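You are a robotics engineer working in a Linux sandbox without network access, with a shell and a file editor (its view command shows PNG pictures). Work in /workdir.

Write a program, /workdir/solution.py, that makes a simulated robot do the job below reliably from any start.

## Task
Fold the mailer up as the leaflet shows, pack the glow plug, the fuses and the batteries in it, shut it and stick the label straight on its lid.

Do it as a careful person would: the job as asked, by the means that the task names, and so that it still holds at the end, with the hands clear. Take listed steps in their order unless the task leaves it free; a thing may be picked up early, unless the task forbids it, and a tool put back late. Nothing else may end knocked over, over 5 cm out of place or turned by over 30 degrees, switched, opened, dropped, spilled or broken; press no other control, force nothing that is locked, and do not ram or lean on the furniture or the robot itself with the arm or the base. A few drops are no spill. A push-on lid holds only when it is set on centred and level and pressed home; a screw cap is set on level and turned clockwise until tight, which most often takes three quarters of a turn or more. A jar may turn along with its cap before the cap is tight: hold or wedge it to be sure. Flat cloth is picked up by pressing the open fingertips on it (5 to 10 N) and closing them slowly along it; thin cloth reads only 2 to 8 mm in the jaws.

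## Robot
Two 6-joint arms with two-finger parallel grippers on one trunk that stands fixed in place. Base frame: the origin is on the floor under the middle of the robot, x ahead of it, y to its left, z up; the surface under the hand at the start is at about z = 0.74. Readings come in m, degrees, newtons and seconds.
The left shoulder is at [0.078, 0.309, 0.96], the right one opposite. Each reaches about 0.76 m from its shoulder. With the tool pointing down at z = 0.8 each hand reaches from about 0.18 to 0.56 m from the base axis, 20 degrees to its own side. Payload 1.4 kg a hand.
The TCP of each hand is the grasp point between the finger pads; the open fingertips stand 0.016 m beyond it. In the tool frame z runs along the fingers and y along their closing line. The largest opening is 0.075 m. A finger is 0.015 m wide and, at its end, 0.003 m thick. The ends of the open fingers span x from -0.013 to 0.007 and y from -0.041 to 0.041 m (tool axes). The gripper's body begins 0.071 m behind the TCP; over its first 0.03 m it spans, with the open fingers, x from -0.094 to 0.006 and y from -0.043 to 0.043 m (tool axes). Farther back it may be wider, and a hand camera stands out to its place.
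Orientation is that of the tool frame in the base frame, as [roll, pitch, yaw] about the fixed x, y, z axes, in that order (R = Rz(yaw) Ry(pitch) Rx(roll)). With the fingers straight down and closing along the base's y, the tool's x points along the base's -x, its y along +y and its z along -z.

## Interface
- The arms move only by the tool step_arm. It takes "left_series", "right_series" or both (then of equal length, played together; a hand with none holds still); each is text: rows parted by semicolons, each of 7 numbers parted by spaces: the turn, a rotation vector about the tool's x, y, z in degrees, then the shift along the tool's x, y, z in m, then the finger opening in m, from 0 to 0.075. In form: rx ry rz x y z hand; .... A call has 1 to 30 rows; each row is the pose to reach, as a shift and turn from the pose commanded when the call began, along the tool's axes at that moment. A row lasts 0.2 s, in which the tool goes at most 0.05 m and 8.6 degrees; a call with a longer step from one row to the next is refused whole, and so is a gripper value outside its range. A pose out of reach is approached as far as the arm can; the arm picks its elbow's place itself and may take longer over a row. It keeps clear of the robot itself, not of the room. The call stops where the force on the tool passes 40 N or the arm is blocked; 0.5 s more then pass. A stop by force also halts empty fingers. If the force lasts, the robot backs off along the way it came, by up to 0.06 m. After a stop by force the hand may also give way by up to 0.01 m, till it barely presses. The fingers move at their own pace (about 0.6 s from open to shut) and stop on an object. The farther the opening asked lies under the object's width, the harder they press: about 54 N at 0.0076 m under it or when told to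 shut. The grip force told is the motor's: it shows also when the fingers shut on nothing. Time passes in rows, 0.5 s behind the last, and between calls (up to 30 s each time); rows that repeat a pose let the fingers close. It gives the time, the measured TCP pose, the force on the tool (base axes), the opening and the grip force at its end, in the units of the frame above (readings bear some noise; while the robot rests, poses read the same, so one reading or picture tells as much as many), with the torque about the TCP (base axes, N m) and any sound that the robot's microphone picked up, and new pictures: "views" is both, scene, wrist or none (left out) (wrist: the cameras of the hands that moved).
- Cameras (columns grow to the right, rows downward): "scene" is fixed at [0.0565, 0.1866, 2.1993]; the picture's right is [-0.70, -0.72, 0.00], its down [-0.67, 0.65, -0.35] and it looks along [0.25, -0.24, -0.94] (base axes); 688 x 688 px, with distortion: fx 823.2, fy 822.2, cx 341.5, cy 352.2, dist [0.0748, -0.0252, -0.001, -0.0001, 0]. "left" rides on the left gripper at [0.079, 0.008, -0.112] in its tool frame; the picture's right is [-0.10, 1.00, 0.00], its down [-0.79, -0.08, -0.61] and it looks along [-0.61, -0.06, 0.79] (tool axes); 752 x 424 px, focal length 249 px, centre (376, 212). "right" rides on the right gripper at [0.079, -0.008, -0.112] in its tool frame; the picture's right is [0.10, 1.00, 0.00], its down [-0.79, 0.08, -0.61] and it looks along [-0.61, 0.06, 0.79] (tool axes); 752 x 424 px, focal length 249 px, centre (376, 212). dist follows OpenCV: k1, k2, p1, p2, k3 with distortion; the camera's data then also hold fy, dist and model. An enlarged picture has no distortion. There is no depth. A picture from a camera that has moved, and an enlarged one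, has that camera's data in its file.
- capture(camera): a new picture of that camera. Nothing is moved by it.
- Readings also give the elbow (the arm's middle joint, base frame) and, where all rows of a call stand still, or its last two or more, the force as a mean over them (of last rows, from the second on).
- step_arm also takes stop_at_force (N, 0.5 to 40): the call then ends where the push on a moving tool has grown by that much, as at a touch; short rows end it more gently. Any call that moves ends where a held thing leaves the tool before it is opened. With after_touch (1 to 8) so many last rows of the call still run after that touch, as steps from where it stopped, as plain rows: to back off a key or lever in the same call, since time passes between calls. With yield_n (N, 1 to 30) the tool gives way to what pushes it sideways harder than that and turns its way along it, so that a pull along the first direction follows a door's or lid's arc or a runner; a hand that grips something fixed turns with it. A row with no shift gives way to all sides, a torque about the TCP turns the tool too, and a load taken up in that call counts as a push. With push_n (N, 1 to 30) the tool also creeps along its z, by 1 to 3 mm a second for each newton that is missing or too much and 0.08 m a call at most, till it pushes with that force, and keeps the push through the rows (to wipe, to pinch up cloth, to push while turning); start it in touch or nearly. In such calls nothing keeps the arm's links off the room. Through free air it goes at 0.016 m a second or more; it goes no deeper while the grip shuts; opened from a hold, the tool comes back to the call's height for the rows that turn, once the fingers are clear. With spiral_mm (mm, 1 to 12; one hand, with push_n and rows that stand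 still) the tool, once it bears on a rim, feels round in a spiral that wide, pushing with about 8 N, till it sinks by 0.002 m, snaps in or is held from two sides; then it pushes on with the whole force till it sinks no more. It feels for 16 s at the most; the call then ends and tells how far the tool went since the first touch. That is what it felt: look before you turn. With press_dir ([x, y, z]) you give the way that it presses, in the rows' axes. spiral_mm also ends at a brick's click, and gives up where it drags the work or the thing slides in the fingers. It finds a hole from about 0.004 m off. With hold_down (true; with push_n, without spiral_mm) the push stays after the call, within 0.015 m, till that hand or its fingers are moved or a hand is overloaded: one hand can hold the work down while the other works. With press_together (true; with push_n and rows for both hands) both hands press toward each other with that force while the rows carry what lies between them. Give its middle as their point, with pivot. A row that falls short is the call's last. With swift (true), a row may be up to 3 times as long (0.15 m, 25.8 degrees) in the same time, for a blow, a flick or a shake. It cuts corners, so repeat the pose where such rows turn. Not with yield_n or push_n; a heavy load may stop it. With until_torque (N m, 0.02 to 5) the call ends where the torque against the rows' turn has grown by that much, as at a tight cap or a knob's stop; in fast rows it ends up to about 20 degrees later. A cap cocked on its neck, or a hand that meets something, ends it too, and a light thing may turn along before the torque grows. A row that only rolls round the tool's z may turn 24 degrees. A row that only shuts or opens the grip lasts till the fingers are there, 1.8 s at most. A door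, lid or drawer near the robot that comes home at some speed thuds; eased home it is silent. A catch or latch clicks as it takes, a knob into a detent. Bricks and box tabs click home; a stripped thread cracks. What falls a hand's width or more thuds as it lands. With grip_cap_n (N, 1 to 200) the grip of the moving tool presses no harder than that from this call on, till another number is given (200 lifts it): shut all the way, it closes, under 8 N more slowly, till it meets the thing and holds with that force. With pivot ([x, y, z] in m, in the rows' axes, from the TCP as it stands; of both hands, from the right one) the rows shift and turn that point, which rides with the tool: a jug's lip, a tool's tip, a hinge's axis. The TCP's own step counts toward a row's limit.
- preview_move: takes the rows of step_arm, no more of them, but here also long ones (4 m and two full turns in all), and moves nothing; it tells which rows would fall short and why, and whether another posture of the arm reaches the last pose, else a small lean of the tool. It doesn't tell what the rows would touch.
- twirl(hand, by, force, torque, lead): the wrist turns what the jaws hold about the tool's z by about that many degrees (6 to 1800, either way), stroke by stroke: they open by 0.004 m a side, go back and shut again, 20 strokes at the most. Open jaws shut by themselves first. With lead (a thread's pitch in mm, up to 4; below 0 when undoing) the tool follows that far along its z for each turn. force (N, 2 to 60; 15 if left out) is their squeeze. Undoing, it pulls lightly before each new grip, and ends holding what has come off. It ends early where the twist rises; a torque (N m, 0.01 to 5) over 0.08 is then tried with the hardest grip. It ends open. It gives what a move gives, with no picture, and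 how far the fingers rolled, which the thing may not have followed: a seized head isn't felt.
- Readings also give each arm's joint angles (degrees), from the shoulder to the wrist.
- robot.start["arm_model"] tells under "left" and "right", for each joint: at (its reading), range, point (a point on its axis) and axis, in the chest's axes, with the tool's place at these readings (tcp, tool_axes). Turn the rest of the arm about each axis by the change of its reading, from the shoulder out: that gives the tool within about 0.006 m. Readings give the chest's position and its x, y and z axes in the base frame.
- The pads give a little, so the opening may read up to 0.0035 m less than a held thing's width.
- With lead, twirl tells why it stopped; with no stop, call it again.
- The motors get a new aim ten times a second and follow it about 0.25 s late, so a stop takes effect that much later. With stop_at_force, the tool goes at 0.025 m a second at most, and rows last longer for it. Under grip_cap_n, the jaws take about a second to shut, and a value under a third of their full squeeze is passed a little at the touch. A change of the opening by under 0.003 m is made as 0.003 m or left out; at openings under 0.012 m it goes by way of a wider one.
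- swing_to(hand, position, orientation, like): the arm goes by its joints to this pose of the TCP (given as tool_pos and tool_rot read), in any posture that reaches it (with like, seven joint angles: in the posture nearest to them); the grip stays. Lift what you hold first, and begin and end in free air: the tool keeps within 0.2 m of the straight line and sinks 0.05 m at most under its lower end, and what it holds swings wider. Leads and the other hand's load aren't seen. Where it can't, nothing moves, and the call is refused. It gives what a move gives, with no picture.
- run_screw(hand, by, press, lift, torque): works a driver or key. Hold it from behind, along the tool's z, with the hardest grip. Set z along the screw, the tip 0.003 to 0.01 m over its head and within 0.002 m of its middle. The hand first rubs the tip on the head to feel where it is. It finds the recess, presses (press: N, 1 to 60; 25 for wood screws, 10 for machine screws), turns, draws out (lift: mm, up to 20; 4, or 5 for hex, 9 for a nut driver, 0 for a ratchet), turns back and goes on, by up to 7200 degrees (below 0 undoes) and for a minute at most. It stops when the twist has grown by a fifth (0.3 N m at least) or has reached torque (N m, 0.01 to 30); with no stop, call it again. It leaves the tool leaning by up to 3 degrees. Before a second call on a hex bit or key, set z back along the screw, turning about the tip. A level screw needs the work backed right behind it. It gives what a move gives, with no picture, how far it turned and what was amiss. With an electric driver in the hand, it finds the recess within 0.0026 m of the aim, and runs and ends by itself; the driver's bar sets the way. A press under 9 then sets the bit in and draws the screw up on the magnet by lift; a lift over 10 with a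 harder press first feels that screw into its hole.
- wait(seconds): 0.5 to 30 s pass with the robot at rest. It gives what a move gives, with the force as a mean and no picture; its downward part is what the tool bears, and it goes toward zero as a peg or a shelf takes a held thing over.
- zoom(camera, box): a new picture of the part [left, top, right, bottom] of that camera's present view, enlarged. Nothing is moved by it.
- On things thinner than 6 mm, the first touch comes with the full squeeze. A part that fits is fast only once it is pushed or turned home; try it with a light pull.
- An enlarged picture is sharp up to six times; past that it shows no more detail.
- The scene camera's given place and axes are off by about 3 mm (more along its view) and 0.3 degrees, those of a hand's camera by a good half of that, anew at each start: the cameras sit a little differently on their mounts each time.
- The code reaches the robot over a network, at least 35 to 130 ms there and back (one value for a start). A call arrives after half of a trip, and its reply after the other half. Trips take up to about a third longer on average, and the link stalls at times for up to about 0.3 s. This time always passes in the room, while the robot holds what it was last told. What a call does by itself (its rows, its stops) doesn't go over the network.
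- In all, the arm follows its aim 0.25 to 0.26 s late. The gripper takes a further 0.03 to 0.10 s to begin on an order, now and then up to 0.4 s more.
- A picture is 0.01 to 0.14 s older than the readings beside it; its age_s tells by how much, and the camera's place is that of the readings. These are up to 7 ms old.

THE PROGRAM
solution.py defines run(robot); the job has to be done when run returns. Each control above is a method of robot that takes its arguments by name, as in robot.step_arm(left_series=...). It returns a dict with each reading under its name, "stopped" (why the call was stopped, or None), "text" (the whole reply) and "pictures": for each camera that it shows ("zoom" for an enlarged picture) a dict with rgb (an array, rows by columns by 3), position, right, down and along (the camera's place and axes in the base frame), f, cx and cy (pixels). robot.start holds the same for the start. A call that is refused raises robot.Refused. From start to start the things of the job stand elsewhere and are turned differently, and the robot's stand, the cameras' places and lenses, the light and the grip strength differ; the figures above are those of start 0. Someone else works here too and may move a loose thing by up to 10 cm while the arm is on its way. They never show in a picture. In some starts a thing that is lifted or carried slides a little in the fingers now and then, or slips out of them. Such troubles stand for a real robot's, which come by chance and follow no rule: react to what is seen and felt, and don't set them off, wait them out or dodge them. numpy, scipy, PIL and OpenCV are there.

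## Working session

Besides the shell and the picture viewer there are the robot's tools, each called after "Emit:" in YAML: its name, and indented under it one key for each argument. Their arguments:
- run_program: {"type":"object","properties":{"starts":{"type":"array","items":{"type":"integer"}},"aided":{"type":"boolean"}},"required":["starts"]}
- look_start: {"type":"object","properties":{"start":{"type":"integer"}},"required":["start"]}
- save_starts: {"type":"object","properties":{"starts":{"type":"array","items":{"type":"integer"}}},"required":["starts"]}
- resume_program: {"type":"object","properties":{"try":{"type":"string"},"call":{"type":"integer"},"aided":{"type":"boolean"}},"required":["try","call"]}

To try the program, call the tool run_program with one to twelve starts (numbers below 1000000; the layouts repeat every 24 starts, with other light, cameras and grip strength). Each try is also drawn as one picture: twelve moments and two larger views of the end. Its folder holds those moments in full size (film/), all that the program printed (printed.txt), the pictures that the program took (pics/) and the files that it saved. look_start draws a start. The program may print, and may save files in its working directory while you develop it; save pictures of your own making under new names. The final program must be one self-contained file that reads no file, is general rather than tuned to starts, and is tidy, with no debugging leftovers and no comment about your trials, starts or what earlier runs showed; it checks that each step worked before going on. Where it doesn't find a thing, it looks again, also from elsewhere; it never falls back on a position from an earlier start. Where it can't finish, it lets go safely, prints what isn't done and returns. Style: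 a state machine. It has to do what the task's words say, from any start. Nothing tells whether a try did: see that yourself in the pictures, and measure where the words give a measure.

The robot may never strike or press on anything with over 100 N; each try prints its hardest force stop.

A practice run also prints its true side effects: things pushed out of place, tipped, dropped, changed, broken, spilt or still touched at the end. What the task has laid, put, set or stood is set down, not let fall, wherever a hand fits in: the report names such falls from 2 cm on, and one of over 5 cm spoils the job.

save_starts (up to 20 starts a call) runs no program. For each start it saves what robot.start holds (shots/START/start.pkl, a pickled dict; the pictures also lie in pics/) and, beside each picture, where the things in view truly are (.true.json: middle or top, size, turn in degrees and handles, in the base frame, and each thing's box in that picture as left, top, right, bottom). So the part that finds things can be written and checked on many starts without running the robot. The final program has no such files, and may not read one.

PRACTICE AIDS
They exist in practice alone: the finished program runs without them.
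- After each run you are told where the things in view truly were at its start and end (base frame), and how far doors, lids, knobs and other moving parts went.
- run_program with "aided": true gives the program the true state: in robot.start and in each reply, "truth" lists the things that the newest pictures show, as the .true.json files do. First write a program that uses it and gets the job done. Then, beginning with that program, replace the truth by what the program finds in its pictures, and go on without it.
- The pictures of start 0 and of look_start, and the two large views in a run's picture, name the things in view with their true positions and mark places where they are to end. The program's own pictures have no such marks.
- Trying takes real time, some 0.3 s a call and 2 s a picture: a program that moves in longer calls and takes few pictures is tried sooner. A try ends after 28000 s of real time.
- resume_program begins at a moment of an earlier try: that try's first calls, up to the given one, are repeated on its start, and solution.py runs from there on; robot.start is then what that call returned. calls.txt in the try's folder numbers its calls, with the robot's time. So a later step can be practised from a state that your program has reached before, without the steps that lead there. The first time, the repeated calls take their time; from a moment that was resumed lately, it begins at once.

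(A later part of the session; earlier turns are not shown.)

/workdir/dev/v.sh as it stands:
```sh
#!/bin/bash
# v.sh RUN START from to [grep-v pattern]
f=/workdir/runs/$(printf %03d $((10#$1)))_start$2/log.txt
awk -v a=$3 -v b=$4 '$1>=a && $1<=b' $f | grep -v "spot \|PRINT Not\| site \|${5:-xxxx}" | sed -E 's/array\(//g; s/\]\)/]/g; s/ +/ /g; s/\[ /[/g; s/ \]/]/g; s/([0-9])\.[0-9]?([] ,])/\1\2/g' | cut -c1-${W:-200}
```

View /workdir/dev/a.png

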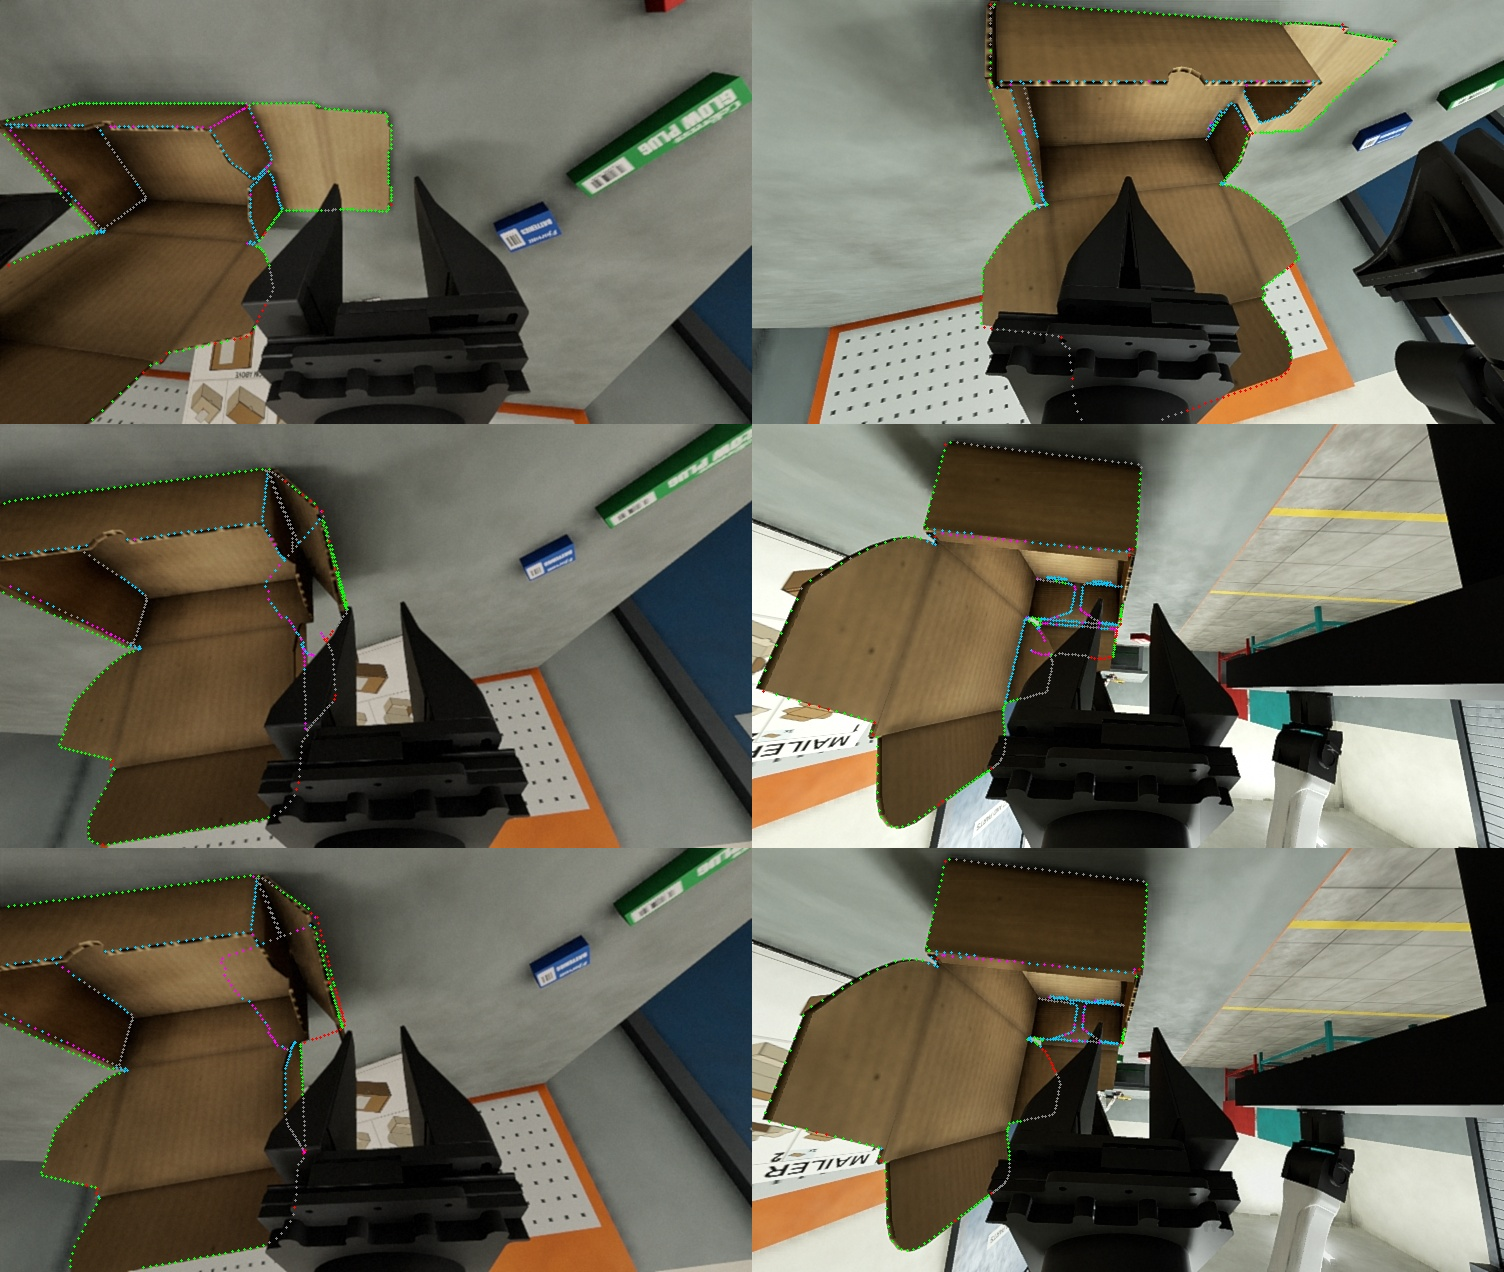

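```bash
cd /workdir; W=210 dev/v.sh 78 75 1013 1117 "rest "; echo; W=210 dev/v.sh 78 78 1225 1290 "rest "; echo;  W=210 dev/v.sh 78 76 1317 1380 "rest "
```

```text
1013 see63 lr ok 440/89 d-1,-0,-0 Rto=88(80) Rin=92(99) Lto=88(80) Lwi=84(86)
1013 -- fold_wings | Rto=88(80) Rin=92(99) Lto=88(80) Lwi=84(86) @422,-3,-89 @429,-6,-90 t0 c694
1019 see64 lr ok 500/78 d1,-1,-0 fl=41(16) Lto=88(80) Lin=92(99) Lwi=82(86)
1023 hold l [-88 -17 62] aim [-89 -12 65] F [-3 -3 18] | fr=89 fl=16 Rwi=83 LF=90 LB=90 Lou=90 Lto=81 Lin=98 Lwi=86 @430,-6,-90 t0
1031 !card -1 row 0 r:flap 3
1033 pinched r [23 57 179] aim [25 55 178] F [1 -2 -0] | fr=89 fl=16 Rwi=83 LF=90 LB=90 Lou=90 Lto=82 Lin=97 Lwi=86 @430,-6,-90 t0
1033 TROUBLE fold_flap the fingers missed the card
1033 -- fold_flap > recover | fl=41(16) Lto=88(82) @423,-4,-90 @430,-6,-90 t0 c710
1033 !card -0 row 0 r:flap 4
1044 see65 lr ok 341/62 d2,-0,-0 Rto=88(80) Rin=92(99) Lto=88(82) Lin=92(97) Lwi=82(86)
1044 -- recover | Rto=88(80) Rin=92(99) @425,-4,-90 @430,-6,-90 t0 c721
1051 see66 lr ok 526/59 d-2,-1,-0 fl=20(16) Lto=88(82) Lin=92(97) Lwi=85(86)
1057 hold l [-88 -15 63] aim [-89 -12 65] F [-3 -1 20] | fr=89 fl=16 Rwi=83 LF=90 LB=90 Lou=90 Lto=87 Lin=92 Lwi=86 @430,-7,-90 t0
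1062 !card -1 row 0 r:flap 3
1064 pinched r [25 59 176] aim [25 60 180] F [3 -3 -0] w 2 | fr=89 fl=18 Rwi=83 LF=90 LB=90 Lou=90 Lto=88 Lin=91 Lwi=86 @430,-7,-90 t0
1068 turned 100 r [26 70 167] aim [25 71 166] F [3 -2 3] w 2 | fr=89 li=-8 fl=97 Rwi=83 LF=90 LB=90 Lou=90 Lto=88 Lin=91 Lwi=86 @430,-7,-90 t0
1079 see67 lr ok 504/53 d-1,-0,-0 fl=52(53)
1079 -- fold_flap | fl=52(53) Lwi=87(86) @422,-6,-90 @431,-8,-90 t0 c742
1088 see68 lr ok 401/56 d-0,-0,-0
1096 landed r [16 55 193] aim [15 57 194] F [-3 4 2] w 45 | fr=89 ba=90 fl=56 Rwi=83 LF=90 Lou=90 Lto=89 Lin=90 Lwi=86 @431,-8,-90 t0
1096 !card -1 row 7 r:flap 20
1101 over r [14 4 124] aim [15 -29 75] F [3 4 10] w 27 | fr=89 li=30 fl=159 Rto=88 Rwi=84 LF=90 Lou=90 Lto=89 Lin=90 Lwi=82 @431,-10,-95 t1
1105 STOPPED stopped in row 13 (right hand): the arm was blocked (hand on something outside); the commanded pose is now the measured one
1105 TROUBLE shut_lid stopped in row 13 (right hand): the arm was blocked (hand on something outside); the commanded pose is now the measured one
1105 -- shut_lid > recover | li=-1(30) fl=53(108) @422,-6,-90 @420,-7,-100 t0 c758
1105 !card -1 row 2 r:flap 7
1114 RESYNC right 1 [-1 -2 -1]
1116 see69 lr FAIL 185/203 d0,0,0 li=-1(7) fl=64(79)
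1116 TROUBLE recover the mailer is not to be seen
1116 -- recover > recover | li=-1(7) fl=53(79) @422,-6,-90 @274,-294,-133 t12 c771

1225 see77 lr ok 398/44 d1,-1,-1 Rto=88(82) Rin=92(97) Lto=88(80) Lin=92(99) Lwi=89(87)
1225 -- fold_wings | Rwi=80(81) Lto=88(80) Lin=92(99) Lwi=89(87) @431,-4,-91 @434,0,-91 t0 c876
1231 see78 lr ok 487/36 d1,0,-1 Lto=88(80) Lin=92(99)
1235 hold l [-88 -17 64] aim [-89 -12 65] F [-1 -1 20] | fr=89 ba=89 fl=21 LF=90 LB=90 Lou=90 Lto=80 Lin=99 Lwi=87 @434,0,-91 t0
1243 !card -1 row 0 r:flap 3
1246 pinched r [23 57 178] aim [25 56 180] F [1 -2 0] w 2 | fr=89 fl=21 Rwi=81 LF=90 LB=90 Lou=90 Lto=80 Lin=99 Lwi=87 @434,0,-91 t0
1246 !card 0 row 4 r:flap 16
1250 turned 100 r [25 70 167] aim [25 71 166] F [2 -3 3] w 2 | fr=89 li=-10 fl=99 Rwi=81 LF=90 LB=90 Lou=90 Lto=80 Lin=99 Lwi=87 @435,0,-91 t0
1260 see79 lr ok 540/42 d-1,-1,0 Lto=88(80) Lin=92(99)
1260 -- fold_flap | li=1(1) fl=54(55) Lto=88(80) Lin=92(99) @431,-5,-92 @435,0,-91 t0 c900
1268 see80 lr ok 450/28 d0,-1,0 Lto=88(80) Lin=92(99)
1274 landed r [17 50 191] aim [15 53 193] F [-4 4 2] w 46 | fr=89 ba=90 fl=64 Rwi=81 LF=90 Lou=90 Lto=80 Lin=99 Lwi=87 @435,0,-91 t0
1274 !card -1 row 9 r:flap 20
1278 STOPPED stopped in row 15 (right hand): the held thing left the tool; the commanded pose is now the measured one
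1280 over r [9 -2 121] aim [15 -29 75] F [2 0 11] w 26 | fr=89 li=32 fl=162 Rto=95 Rwi=84 LF=90 Lou=90 Lto=80 Lin=99 Lwi=88 @428,2,-90 t0
1284 STOPPED stopped in row 13 (right hand): the arm was blocked (hand on something outside); the commanded pose is now the measured one
1284 TROUBLE shut_lid stopped in row 13 (right hand): the arm was blocked (hand on something outside); the commanded pose is now the measured one
1284 -- shut_lid > recover | li=1(26) fl=55(99) Rto=88(95) Lto=88(80) Lin=92(99) @432,-5,-91 @423,3,-91 t0 c914
1284 !card -1 row 2 r:flap 7

1317 see80 lr ok 402/58 d0,-1,-0 fl=16() Rto=88(80) Rin=92(99) Lto=88(92) Lwi=89(89)
1317 -- fold_wings | fl=16 Rto=88(80) Rin=92(99) Lwi=89(89) @435,6,-90 @439,-2,-92 t0 c862
1323 see81 lr ok 465/48 d0,0,0 Lto=88(92) Lin=92(87)
1328 hold l [-90 -16 63] aim [-89 -12 65] F [-2 -2 20] | fr=90 fl=16 Rwi=90 LF=90 LB=90 Lou=90 Lto=92 Lin=87 Lwi=89 @441,-4,-91 t0
1331 !card -1 row 0 r:flap 3
1334 pinched r [26 61 178] aim [25 61 180] F [2 -2 2] w 2 | fr=90 li=-3 fl=17 Rwi=90 LF=90 LB=90 Lou=90 Lto=92 Lin=87 Lwi=89 @441,-4,-91 t0
1338 turned 102 r [24 70 168] aim [25 71 166] F [2 -3 3] w 2 | fr=90 li=-7 fl=97 Rwi=90 LF=90 LB=90 Lou=90 Lto=92 Lin=87 Lwi=89 @441,-4,-91 t0
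1349 see82 lr ok 512/64 d1,0,0 fl=53(54) Lto=88(92) Lin=92(87) Lwi=92(89)
1349 -- fold_flap | li=1(1) fl=53(54) @436,7,-90 @442,-5,-91 t0 c881
1357 see83 lr ok 426/49 d-0,-1,0 Lto=88(92) Lin=92(87)
1365 landed r [16 51 193] aim [15 54 193] F [-3 6 2] w 46 | fr=90 ba=90 fl=62 Rwi=90 LF=90 Lou=90 Lto=92 Lin=87 Lwi=89 @442,-5,-91 t0
1365 !card -1 row 8 r:flap 20
1370 over r [17 -35 70] aim [15 -29 75] F [-0 -0 3] w 26 | fr=90 li=76 fl=124 Rto=80 Rwi=90 LF=90 Lou=90 Lto=92 Lin=87 Lwi=89 @441,-5,-91 t0
1378 see84 lr ok 390/10 d-1,-2,-1 fl=78(88) Rto=88(80) Lto=88(92) Lin=92(87)
1378 -- shut_lid | li=89(92) fl=78(88) Rto=88(80) @435,4,-91 @438,-7,-92 t0 c900
1378 label plan (np.float64(28.0), (0, 20, 45))
```

```bash
cd /workdir; for a in "75 917 1013" "78 1043 1225" "76 1225 1317"; do W=170 dev/v.sh 78 $a "rest \|see\|pinched" | sed -E 's/(fr|ba|fl|LF|LB|RF|RB|Lou|Rou|Lto|Lin|Rto|Rin)=[-0-9()]+ //g'; echo; done; cat src/20_model.py | head -60
```

```text
917 inside [np.True_, np.True_, np.True_] ([0, -24, 5], np.float64(-1.131064931047592))
917 -- check_packing | @422,-2,-89 @423,-5,-89 t0 c630
944 touch right wing [-0 -3 -3] F [0 6 -0]
946 stroke 63/60 off 8 push 1 out 0 r [107 24 116] aim [105 31 119] F [1 4 -1] | Rwi=47 @424,-5,-89 t0
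947 stroke 89/100 off 2 push 0 out -1 r [88 26 118] aim [81 25 120] F [2 2 -1] | Rwi=77 @424,-5,-89 t0
949 stroke 119/125 off 3 push 2 out -0 r [69 32 119] aim [65 31 120] F [2 -0 2] | Rwi=114 @424,-5,-89 t0
950 stroke 166/168 off 10 push 3 out -0 r [58 52 115] aim [49 50 119] F [4 -5 1] | li=-8 Rwi=138 @425,-4,-88 t0
951 stroke 169/168 off 7 push 3 out 1 r [55 53 118] aim [49 50 119] F [2 -4 0] | li=-9 Rwi=143 @425,-4,-88 t0
955 dwell r [53 52 118] aim [49 50 119] F [2 -3 2] | li=-9 Rwi=145 @426,-4,-88 t0
963 -- fold_wings | Rwi=84(83) @422,-3,-89 @426,-4,-88 t0 c664
993 touch left wing [0 -0 -4] F [-0 6 -0]
995 stroke 62/60 off 6 push 1 out 0 l [-107 28 117] aim [-105 33 119] F [-1 3 -0] | Lwi=46 @427,-4,-88 t0
996 stroke 90/100 off 5 push 0 out -1 l [-87 30 118] aim [-81 26 121] F [-1 2 -0] | Lwi=79 @427,-4,-88 t0
997 stroke 122/125 off 3 push 2 out -0 l [-66 31 118] aim [-65 33 121] F [-0 -0 2] | li=-2 Lwi=118 @427,-4,-88 t0
999 stroke 165/168 off 12 push 2 out -0 l [-58 53 111] aim [-49 52 119] F [-3 -6 2] | li=-7 Lwi=137 @429,-6,-90 t0
1000 stroke 166/168 off 8 push 2 out 1 l [-54 52 113] aim [-49 52 119] F [-2 -4 1] | li=-8 Lwi=140 @429,-6,-90 t0
1001 stroke 166/168 off 5 push 2 out 2 l [-50 51 115] aim [-49 52 119] F [-2 -4 1] | li=-8 Lwi=144 @429,-6,-90 t0
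1002 stroke 168/168 off 3 push 3 out 2 l [-48 51 116] aim [-49 52 119] F [-2 -3 1] | li=-8 Lwi=146 @429,-6,-90 t0
1005 dwell l [-48 52 117] aim [-49 52 119] F [-3 -2 1] | li=-8 Lwi=148 @429,-6,-90 t0

1043 inside [np.True_, np.True_, np.True_] ([5 , -25, 2], np.float64(-2.250519496588859))
1043 -- check_packing | @420,-5,-90 @425,1,-90 t0 c746
1068 touch right wing [-0 -0 -4] F [1 5 -0]
1070 stroke 74/60 off 13 push 1 out 0 r [102 16 114] aim [105 32 119] F [1 3 -0] | Rwi=10 @428,1,-90 t0
1072 stroke 98/100 off 3 push 0 out -1 r [82 23 118] aim [81 25 120] F [0 3 -1] | Rwi=10 @428,1,-90 t0
1073 stroke 123/125 off 2 push 0 out -1 r [67 33 121] aim [65 32 121] F [-0 0 2] | Rwi=10 @428,1,-90 t0
1074 stroke 162/168 off 7 push 0 out -1 r [56 50 115] aim [49 51 119] F [1 -3 2] | Rwi=10 @428,1,-90 t0
1075 stroke 165/168 off 4 push 1 out 0 r [52 49 116] aim [49 51 119] F [2 -2 1] | Rwi=10 @428,1,-90 t0
1076 stroke 166/168 off 3 push 1 out 0 r [51 50 117] aim [49 51 119] F [1 -0 1] | Rwi=10 @428,1,-90 t0
1077 stroke 167/168 off 2 push 1 out 0 r [51 51 118] aim [49 51 119] F [1 -3 1] | Rwi=10 @428,1,-90 t0
1080 dwell r [50 51 119] aim [49 51 119] F [1 -2 0] | Rwi=10 @428,1,-90 t0
1088 -- fold_wings | Rwi=11(10) @423,-2,-90 @428,1,-90 t0 c780
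1116 touch right wing [-0 -1 -4] F [0 5 -1]
1118 stroke 73/60 off 8 push 1 out 0 r [101 19 116] aim [105 30 118] F [0 3 -1] | Rwi=13 @429,0,-90 t0
1120 stroke 98/100 off 3 push 0 out -1 r [82 26 121] aim [81 24 120] F [0 3 -1] | Rwi=13 @429,0,-90 t0
1121 stroke 122/125 off 3 push 0 out -0 r [66 28 117] aim [65 30 120] F [0 0 1] | Rwi=13 @429,0,-90 t0
1121 !card 1 row 3 r:right wing 4
1122 stroke 164/168 off 3 push 0 out -0 r [52 48 117] aim [49 49 119] F [1 -3 1] | Rwi=10 @429,0,-90 t0
1122 !card 1 row 0 r:right wing 1
1123 stroke 165/168 off 4 push 1 out -0 r [52 48 116] aim [49 49 119] F [2 -2 2] | Rwi=10 @429,0,-90 t0
1123 !card 1 row 0 r:right wing 1
1124 stroke 167/168 off 2 push 1 out 0 r [50 49 118] aim [49 49 119] F [1 -3 2] | Rwi=10 @429,0,-90 t0
1127 dwell r [49 49 118] aim [49 49 119] F [1 -2 2] | Rwi=10 @429,0,-90 t0
1135 -- fold_wings | @425,-2,-90 @429,0,-90 t0 c814
1160 touch right wing [0 -2 -3] F [-0 5 -0]
1161 stroke 65/60 off 8 push 1 out 0 r [107 23 115] aim [105 31 119] F [1 3 -1] | Rwi=52 @431,0,-91 t0
1163 stroke 88/100 off 4 push 0 out -1 r [88 26 116] aim [81 25 120] F [2 2 -1] | Rwi=75 @431,0,-91 t0
1164 stroke 121/125 off 3 push 2 out -0 r [68 31 118] aim [65 31 120] F [3 0 1] | Rwi=112 @431,0,-91 t0
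1165 stroke 163/168 off 9 push 2 out -0 r [56 49 112] aim [49 50 119] F [4 -4 2] | li=-7 Rwi=137 @432,1,-90 t0
1166 stroke 167/168 off 8 push 3 out 1 r [55 51 114] aim [49 50 119] F [4 -4 2] | li=-8 Rwi=139 @432,1,-90 t0
1170 dwell r [54 51 116] aim [49 50 119] F [3 -3 1] | li=-8 Rwi=142 @432,1,-90 t0
1178 -- fold_wings | Rwi=85(81) @429,-2,-90 @432,1,-90 t0 c844
1205 touch left wing [1 -1 -4] F [-1 5 -0]
1207 stroke 63/60 off 8 push 1 out 0 l [-107 25 115] aim [-105 32 119] F [-1 3 -1] | Lwi=51 @432,1,-90 t0
1209 stroke 91/100 off 3 push 0 out -1 l [-87 25 117] aim [-81 26 121] F [-2 3 -1] | Lwi=82 @432,1,-90 t0
1210 stroke 120/125 off 4 push 2 out -1 l [-69 32 118] aim [-65 32 121] F [-1 -0 1] | li=-2 Lwi=116 @432,1,-90 t0
1211 stroke 163/168 off 11 push 2 out -0 l [-58 51 113] aim [-49 51 119] F [-3 -4 2] | li=-8 Lwi=139 @434,0,-91 t0
1212 stroke 165/168 off 8 push 3 out 1 l [-55 51 114] aim [-49 51 119] F [-2 -5 1] | li=-8 Lwi=143 @434,0,-91 t0
1213 stroke 165/168 off 3 push 3 out 2 l [-49 49 116] aim [-49 51 119] F [-2 -3 1] | li=-8 Lwi=147 @434,0,-91 t0
1214 stroke 167/168 off 2 push 3 out 1 l [-48 50 118] aim [-49 51 119] F [-2 -4 1] | li=-8 Lwi=149 @434,0,-91 t0
1217 dwell l [-47 50 119] aim [-49 51 119] F [-1 -3 0] | li=-8 Lwi=151 @434,0,-91 t0

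1225 inside [np.True_, np.True_, np.True_] ([3, -27, 4], np.float64(0.1578795471061217))
1225 -- check_packing | @429,9,-89 @433,0,-91 t0 c801
1252 touch right wing [-0 0 -4] F [1 6 -1]
1254 stroke 62/60 off 6 push 1 out 0 r [107 27 116] aim [105 32 119] F [2 4 -1] | Rwi=52 @434,0,-91 t0
1256 stroke 92/100 off 4 push 0 out -0 r [86 27 117] aim [81 25 120] F [1 3 -1] | Rwi=86 @434,0,-90 t0
1257 stroke 123/125 off 2 push 2 out -0 r [66 31 119] aim [65 31 121] F [1 -0 1] | li=-2 Rwi=120 @434,0,-90 t0
1259 stroke 163/168 off 10 push 2 out -0 r [58 51 113] aim [49 51 119] F [3 -4 2] | li=-8 Rwi=146 @434,0,-90 t0
1259 stroke 163/168 off 5 push 2 out 1 r [51 48 115] aim [49 51 119] F [2 -5 1] | li=-8 Rwi=148 @434,0,-90 t0
1260 stroke 165/168 off 4 push 3 out 1 r [51 49 116] aim [49 51 119] F [1 -3 0] | li=-8 Rwi=150 @434,0,-90 t0
1261 stroke 168/168 off 1 push 3 out 1 r [49 51 118] aim [49 51 119] F [1 -3 1] | li=-8 Rwi=154 @434,0,-90 t0
1265 dwell r [48 52 120] aim [49 51 119] F [1 -3 1] | li=-8 Rwi=155 @434,0,-90 t0
1273 -- fold_wings | Rwi=91(90) @433,10,-89 @434,0,-90 t0 c835
1299 touch left wing [0 -1 -3] F [-1 6 -1]
1301 stroke 60/60 off 8 push 1 out 0 l [-109 27 117] aim [-105 32 119] F [-1 4 -0] | Lwi=43 @437,0,-90 t0
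1302 stroke 83/100 off 5 push 1 out -1 l [-91 30 117] aim [-81 26 121] F [-4 3 -0] | Lwi=69 @437,0,-91 t0
1304 stroke 119/125 off 7 push 3 out -0 l [-71 36 119] aim [-65 32 121] F [-3 0 2] | li=-2 Lwi=111 @439,-2,-92 t0
1305 stroke 169/168 off 3 push 4 out 1 l [-50 52 122] aim [-49 51 119] F [-3 -5 2] | li=-8 Lwi=154 @439,-2,-92 t0
1309 dwell l [-50 53 123] aim [-49 51 119] F [-3 -5 1] | li=-8 Lwi=155 @439,-2,-92 t0


# ---------------------------------------------------------------- the mailer's shape

HALF = 1.4      # half the thickness of the card


def quarter(x, y, r, first):
    return [(x + r * cos(a), y + r * sin(a)) for a in first + np.linspace(0, 90, 5)]


def cut_pattern():
    """For each panel: its parent, a point on its crease, the way away from the crease, and its outline."""
    flap = [(-77.7, 224.3), (77.7, 224.3)] + quarter(55.7, 255, 22, 0) + quarter(-55.7, 255, 22, 90)
    ear = [(90, 60), (138.5, 60), (142.5, 64), (142.5, 97), (118, 111), (90, 113)]
    wing = [(82, 117), (95, 120.3), (105, 127.3), (115, 139), (131.5, 163.5), (131.5, 201), (82, 218)]
    inner = [(158, -54), (214.7, -51), (214.7, 51), (158, 54)]
    panels = {'base': (None, (0, 0), (0, 1), rectangle(-93.2, 93.2, -56.6, 56.6)),
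              'front': ('base', (0, -56.6), (0, -1), rectangle(-90, 90, -114.8, -56.6)),
              'back': ('base', (0, 56.6), (0, 1), rectangle(-90, 90, 56.6, 114.8)),
              'lid': ('back', (0, 114.8), (0, 1), rectangle(-82, 82, 114.8, 224.3)),
              'flap': ('lid', (0, 224.3), (0, 1), flap)}
    for s, side in ((1, 'right '), (-1, 'left ')):
        def mirrored(outline, t=1):
            return (np.array(outline) * (s, t))[::s * t]
        panels[side + 'front ear'] = ('front', (s * 90, 0), (s, 0), mirrored(ear, -1))
        panels[side + 'back ear'] = ('back', (s * 90, 0), (s, 0), mirrored(ear))
        panels[side + 'outer'] = ('base', (s * 93.2, 0), (s, 0), mirrored(rectangle(93.2, 151.2, -58.2, 58.2)))
        panels[side + 'top'] = (side + 'outer', (s * 151.2, 0), (s, 0), mirrored(rectangle(151.2, 158, -55, 55)))
        panels[side + 'inner'] = (side + 'top', (s * 158, 0), (s, 0), mirrored(inner))
        panels[side + 'wing'] = ('lid', (s * 82, 0), (s, 0), mirrored(wing))
    return ({n: p[0] for n, p in panels.items()}, {n: np.r_[p[1], 0.0] for n, p in panels.items()},
            {n: np.r_[p[2], 0.0] for n, p in panels.items()}, {n: np.array(p[3], float) for n, p in panels.items()})


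PARENT, CREASE, AWAY, OUTLINE = cut_pattern()
PANELS = list(PARENT)
SLOTS = [rectangle(x - 2.2, x + 2.2, y - 12, y + 12) for x in (-86.2, 86.2) for y in (-30, 30)]


def panel_frames(angles):
    """Where each panel's flat coordinates lie in the mailer's frame at these crease angles."""
    frames = {'base': pose(UP * HALF)}
    for name in PANELS[1:]:
        away = AWAY[name]
        R = turn(np.array([away[1], -away[0], 0]) * angles[name])
        frames[name] = frames[PARENT[name]] @ pose(CREASE[name] - R @ CREASE[name], R)
    return frames


def edge_samples(spacing=4):
    """Points along all cut edges and creases: panel number, place, tangent, outward normal, is a crease."""
    samples = []
    loops = [(name, OUTLINE[name], 1) for name in PANELS] + [('base', slot, -1) for slot in SLOTS]
    for name, outline, sign in loops:
        joined = [other for other in PANELS if PARENT[other] == name or PARENT[name] == other]
        for a, b in zip(outline, np.roll(outline, -1, 0)):
            along = unit(b - a)
            out = sign * np.array([along[1], -along[0]])
            n = max(1, int(np.linalg.norm(b - a) / spacing))
            for p in a + np.outer((np.arange(n) + 0.5) / n, b - a):
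```

```bash
cd /workdir; W=200 dev/v.sh 78 78 1043 1162 "rest \|stroke" | sed -E 's/(LF|LB|RF|RB|Lou|Rou|Lto|Lin|Rto|Rin)=[-0-9()]+ //g'; python3 -c "
import cv2,numpy as np
I=[cv2.imread('runs/078_start78/fit/%03d.jpg'%n)[:,752:] for n in (67,70,73,68)]
cv2.imwrite('dev/a.png',np.vstack([np.hstack(I[:2]),np.hstack(I[2:])]))"
```

```text
1043 see65 lr ok 322/28 d-0,-0,-0 fl=26(23) Lin=92(99)
1043 inside [np.True_, np.True_, np.True_] ([5 , -25, 2], np.float64(-2.250519496588859))
1043 -- check_packing | @420,-5,-90 @425,1,-90 t0 c746
1049 see66 lr ok 369/46 d1,0,-0 fl=41(23) Lin=92(99)
1059 pinched l [-38 -56 31] aim [-40 -56 32] F [-1 -2 0] w 2 | fr=90 ba=89 @428,1,-90 t0
1065 see67 lr ok 304/33 d-2,-2,-0 Lin=92(99)
1068 touch right wing [-0 -0 -4] F [1 5 -0]
1080 dwell r [50 51 119] aim [49 51 119] F [1 -2 0] | fr=90 fl=22 Rwi=10 @428,1,-90 t0
1088 see68 lr ok 385/45 d4,5,0 fl=25() Rwi=11(10) Lin=92(99)
1088 -- fold_wings | Rwi=11(10) @423,-2,-90 @428,1,-90 t0 c780
1097 see69 lr ok 376/54 d0,-1,0 fl=26(22) Lin=92(99)
1108 pinched l [-38 -54 33] aim [-40 -56 32] F [-0 -1 2] w 2 | fr=90 ba=91 @429,0,-90 t0
1113 see70 lr ok 329/27 d-0,-1,-0 fl=23() Lin=92(99)
1116 touch right wing [-0 -1 -4] F [0 5 -1]
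1121 !card 1 row 3 r:right wing 4
1122 !card 1 row 0 r:right wing 1
1123 !card 1 row 0 r:right wing 1
1127 dwell r [49 49 118] aim [49 49 119] F [1 -2 2] | fr=91 fl=22 Rwi=10 @429,0,-90 t0
1135 see71 lr ok 380/41 d1,1,-0 Rwi=10(10) Lin=92(99)
1135 -- fold_wings | @425,-2,-90 @429,0,-90 t0 c814
1143 see72 lr ok 366/48 d1,-1,-0 Lin=92(99)
1151 pinched l [-39 -55 32] aim [-40 -56 32] F [-2 -3 -0] w 2 | fr=91 ba=90 @431,0,-91 t0
1156 see73 lr ok 318/31 d0,-1,0 Rwi=12(10) Lin=92(99)
1160 touch right wing [0 -2 -3] F [-0 5 -0]
```

View /workdir/dev/a.png

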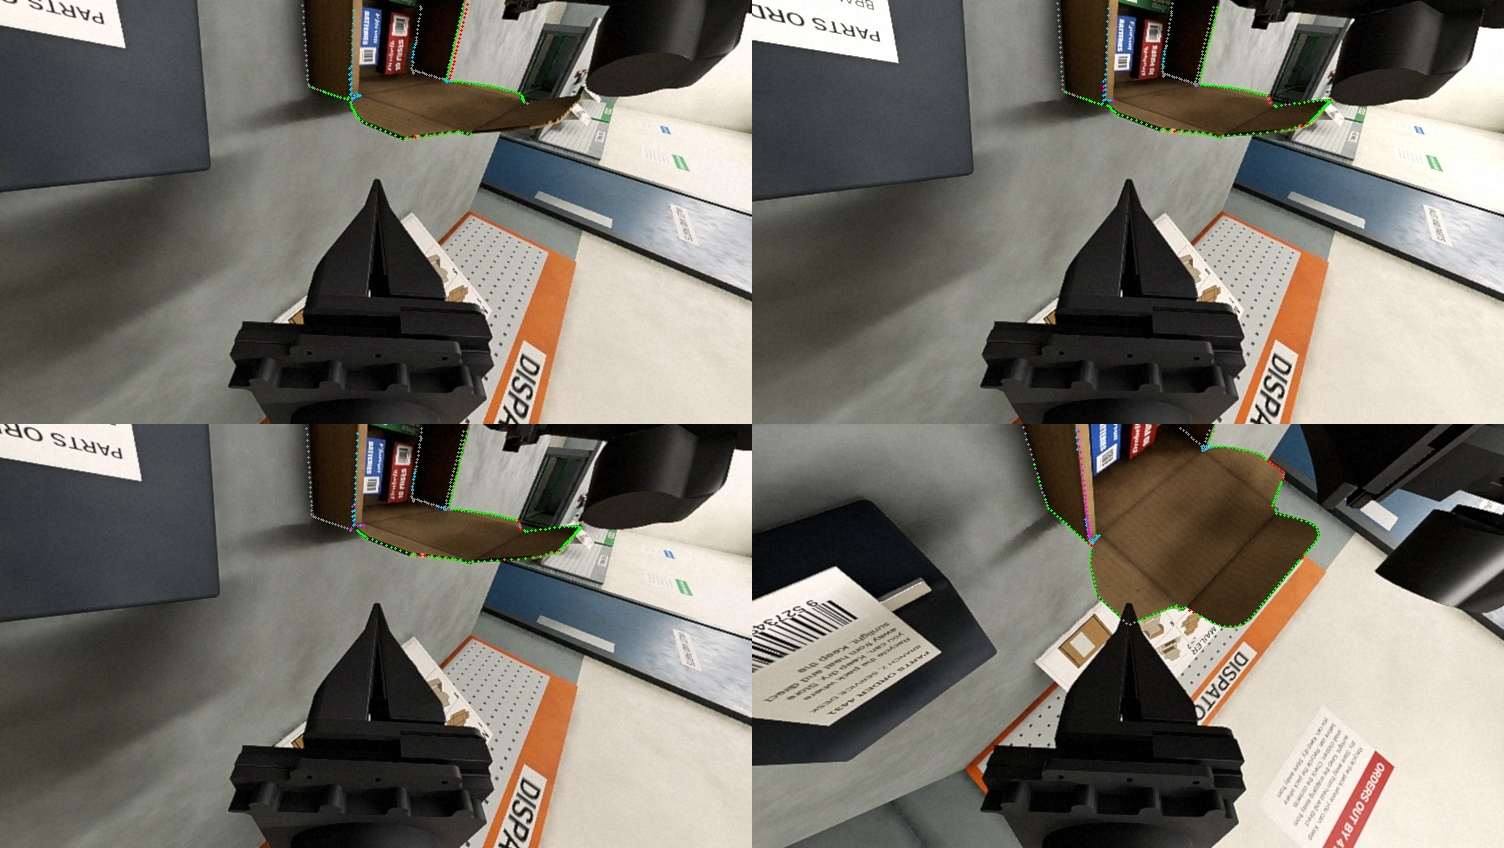

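```bash
cd /workdir; W=200 dev/v.sh 78 73 232 262 "rest "; echo;  W=200 dev/v.sh 78 79 181 246 "rest "; echo; W=200 dev/v.sh 78 79 438 560 "rest "
```

```text
232 see15 lr ok 476/30 d0,-1,0 fr=5(8)
232 -- raise_walls | fr=5(8) @449,113,5 @457,108,5 t0 c182
238 see16 lr ok 513/32 d0,-1,0 fr=5(8)
248 prise l [-33 -83 2] aim [-35 -82 1] F [-1 0 21] w 65 | fr=8 @457,106,5 t0
256 prised l [-33 -77 19] aim [-33 -78 21] F [1 -3 20] w 61 | fr=46 @457,106,5 t0
258 STOPPED stopped in row 5 (left hand): the force on the tool passed its limit at 40 N (the readings are from after the stop); the commanded pose is now the measured one
258 TROUBLE raise_walls stopped in row 5 (left hand): the force on the tool passed its limit at 40 N (the readings are from after the stop); the commanded pose is now the measured one
258 -- raise_walls > recover | fr=17(9) @449,113,5 @458,115,5 t8 c200

181 see13 lr ok 614/49 d0,-2,-0
181 -- move_mailer | @415,43,4 @424,47,6 t0 c157
188 see14 lr ok 589/50 d-1,-1,0
199 prise l [-37 244 3] aim [-35 244 1] F [-1 0 22] w 64 | @423,50,6 t0
206 prised l [-38 228 18] aim [-37 238 24] F [-2 0 18] w 41 | fl=7 @423,51,6 t0
211 see15 lr ok 553/48 d0,4,0 fl=7(7)
211 -- raise_walls | fl=7(7) @415,46,5 @423,52,6 t0 c178
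219 see16 lr ok 574/49 d0,0,0
225 prise l [-36 245 3] aim [-35 244 1] F [-0 0 25] w 64 | fl=7 @422,56,6 t0
233 prised l [-37 238 19] aim [-36 240 21] F [-2 2 19] w 56 | fl=45 @422,55,6 t0
234 STOPPED stopped in row 2 (left hand): the force on the tool passed its limit at 40 N (the readings are from after the stop); the commanded pose is now the measured one
234 TROUBLE raise_walls stopped in row 2 (left hand): the force on the tool passed its limit at 40 N (the readings are from after the stop); the commanded pose is now the measured one
234 -- raise_walls > recover | fl=17(19) @415,46,5 @424,47,6 t0 c191
243 RESYNC left 1 [-3 0 -2]
245 see17 lr ok 579/60 d2,-8,1
245 -- recover | @417,38,6 @425,43,6 t0 c202
245 move [417 37] 5 -> [405 60] 5.5

438 see31 lr ok 483/60 d0,0,0 fr=79(80) fl=12(20)
438 -- raise_walls | fr=79(80) li=3(1) fl=12(20) @410,66,1 @418,67,2 t0 c349
438 move [410 65] 0 -> [400 100] -90.0
447 see32 lr ok 388/54 d1,-3,-0 fl=15(20)
454 pinched l [-17 -61 32] aim [-18 -62 32] F [0 -1 3] w 2 | fr=79 ba=71 @418,70,1 t0
462 hauling lag [1] l [-70 55 32] aim [-71 55 32] F [2 -1 -1] w 2 | fr=79 ba=68 @411,110,-88 t1
467 see33 lr ok 442/36 d1,5,-0 ba=68(68) li=1(0)
467 -- move_mailer | fl=15 @403,105,-90 @412,110,-89 t0 c366
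474 see34 lr ok 786/50 d2,1,-0 fl=19()
478 hold l [-38 -9 5] aim [-35 -2 6] F [-1 -5 18] | fr=79 ba=68 @412,110,-89 t0
480 touch right back ear [1 -4 -2] F [-1 5 -2]
482 stroke 76/60 off 20 push 1 out 0 r [110 17 28] aim [113 40 33] F [-2 2 -1] | fr=79 ba=71 RB=17 @412,110,-89 t0
484 stroke 109/100 off 6 push 0 out -1 r [82 32 42] aim [89 32 36] F [-0 0 -2] | fr=79 ba=71 RB=17 @412,110,-89 t0
485 stroke 122/125 off 6 push -0 out -1 r [75 40 39] aim [73 36 34] F [2 -2 1] | fr=79 ba=71 RB=17 @412,110,-89 t0
486 stroke 146/150 off 2 push 0 out -1 r [64 45 33] aim [61 45 31] F [3 -2 2] | fr=79 ba=71 RB=17 @412,110,-89 t0
487 stroke 144/150 off 4 push 0 out -0 r [66 46 33] aim [61 45 31] F [3 -2 1] | fr=79 ba=71 RB=17 @412,110,-89 t0
488 stroke 145/150 off 3 push 1 out -0 r [65 46 33] aim [61 45 31] F [2 -3 2] | fr=79 ba=71 RB=17 @412,110,-89 t0
488 stroke 147/150 off 4 push 1 out 0 r [63 46 34] aim [61 45 31] F [2 -2 0] | fr=79 ba=71 RB=17 @412,110,-89 t0
492 dwell r [62 45 35] aim [61 45 31] F [3 -2 0] | fr=79 ba=71 RB=17 @412,110,-89 t0
499 see35 lr ok 597/73 d1,0,-0 ba=71(71) RB=16(17)
499 -- fold_ears | fl=20 RB=16(17) @406,106,-90 @412,110,-89 t0 c389
505 see36 lr ok 674/64 d-0,0,0
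509 hold l [-37 -9 5] aim [-35 -2 6] F [-3 -4 19] | fr=79 ba=71 RB=17 @412,110,-89 t0
512 touch right back ear [0 -4 -2] F [-0 5 -1]
514 stroke 78/60 off 17 push 1 out 0 r [109 19 27] aim [113 39 32] F [-1 2 -2] | fr=79 ba=69 RB=19 @413,110,-89 t0
515 stroke 109/100 off 8 push 0 out -1 r [82 30 42] aim [89 30 35] F [-0 -0 -2] | fr=79 ba=69 RB=19 @413,110,-89 t0
516 stroke 120/125 off 5 push -0 out -1 r [76 37 37] aim [73 35 33] F [2 -2 0] | fr=79 ba=69 RB=19 @413,110,-89 t0
517 stroke 152/150 off 4 push 0 out -1 r [61 46 34] aim [62 44 30] F [3 -2 1] | fr=79 ba=69 RB=19 @413,110,-89 t0
521 dwell r [67 45 31] aim [62 44 30] F [2 -2 1] | fr=79 ba=69 RB=19 @413,110,-89 t0
527 see37 lr ok 629/72 d-0,0,-0 ba=69(69) RB=17(19)
527 -- fold_ears | @406,107,-90 @413,110,-89 t0 c409
534 see38 lr ok 751/63 d1,-0,0
538 hold l [-36 -9 5] aim [-35 -2 6] F [-2 -5 19] | fr=79 ba=69 RB=19 @413,110,-89 t0
541 touch right back ear [1 -5 -3] F [-1 4 -1]
542 stroke 77/60 off 20 push 1 out 0 r [110 17 27] aim [113 40 32] F [-0 2 -1] | fr=79 ba=68 RB=19 @413,110,-89 t0
544 stroke 108/100 off 7 push 0 out -1 r [82 31 42] aim [89 32 36] F [0 -0 -2] | fr=79 ba=68 RB=19 @413,109,-89 t0
545 stroke 115/125 off 6 push -0 out -1 r [80 40 36] aim [73 36 34] F [2 -3 2] | fr=79 ba=68 RB=19 @413,109,-89 t0
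547 stroke 151/150 off 7 push 1 out -0 r [60 47 37] aim [61 45 30] F [3 -2 -0] | fr=79 ba=68 RB=19 @413,109,-89 t0
550 dwell r [63 48 37] aim [61 45 30] F [2 -1 2] | fr=79 ba=68 RB=19 @413,109,-89 t0
557 see39 lr ok 638/74 d-0,0,-0 RB=17(19)
557 -- fold_ears | @406,107,-90 @414,109,-89 t0 c429
```

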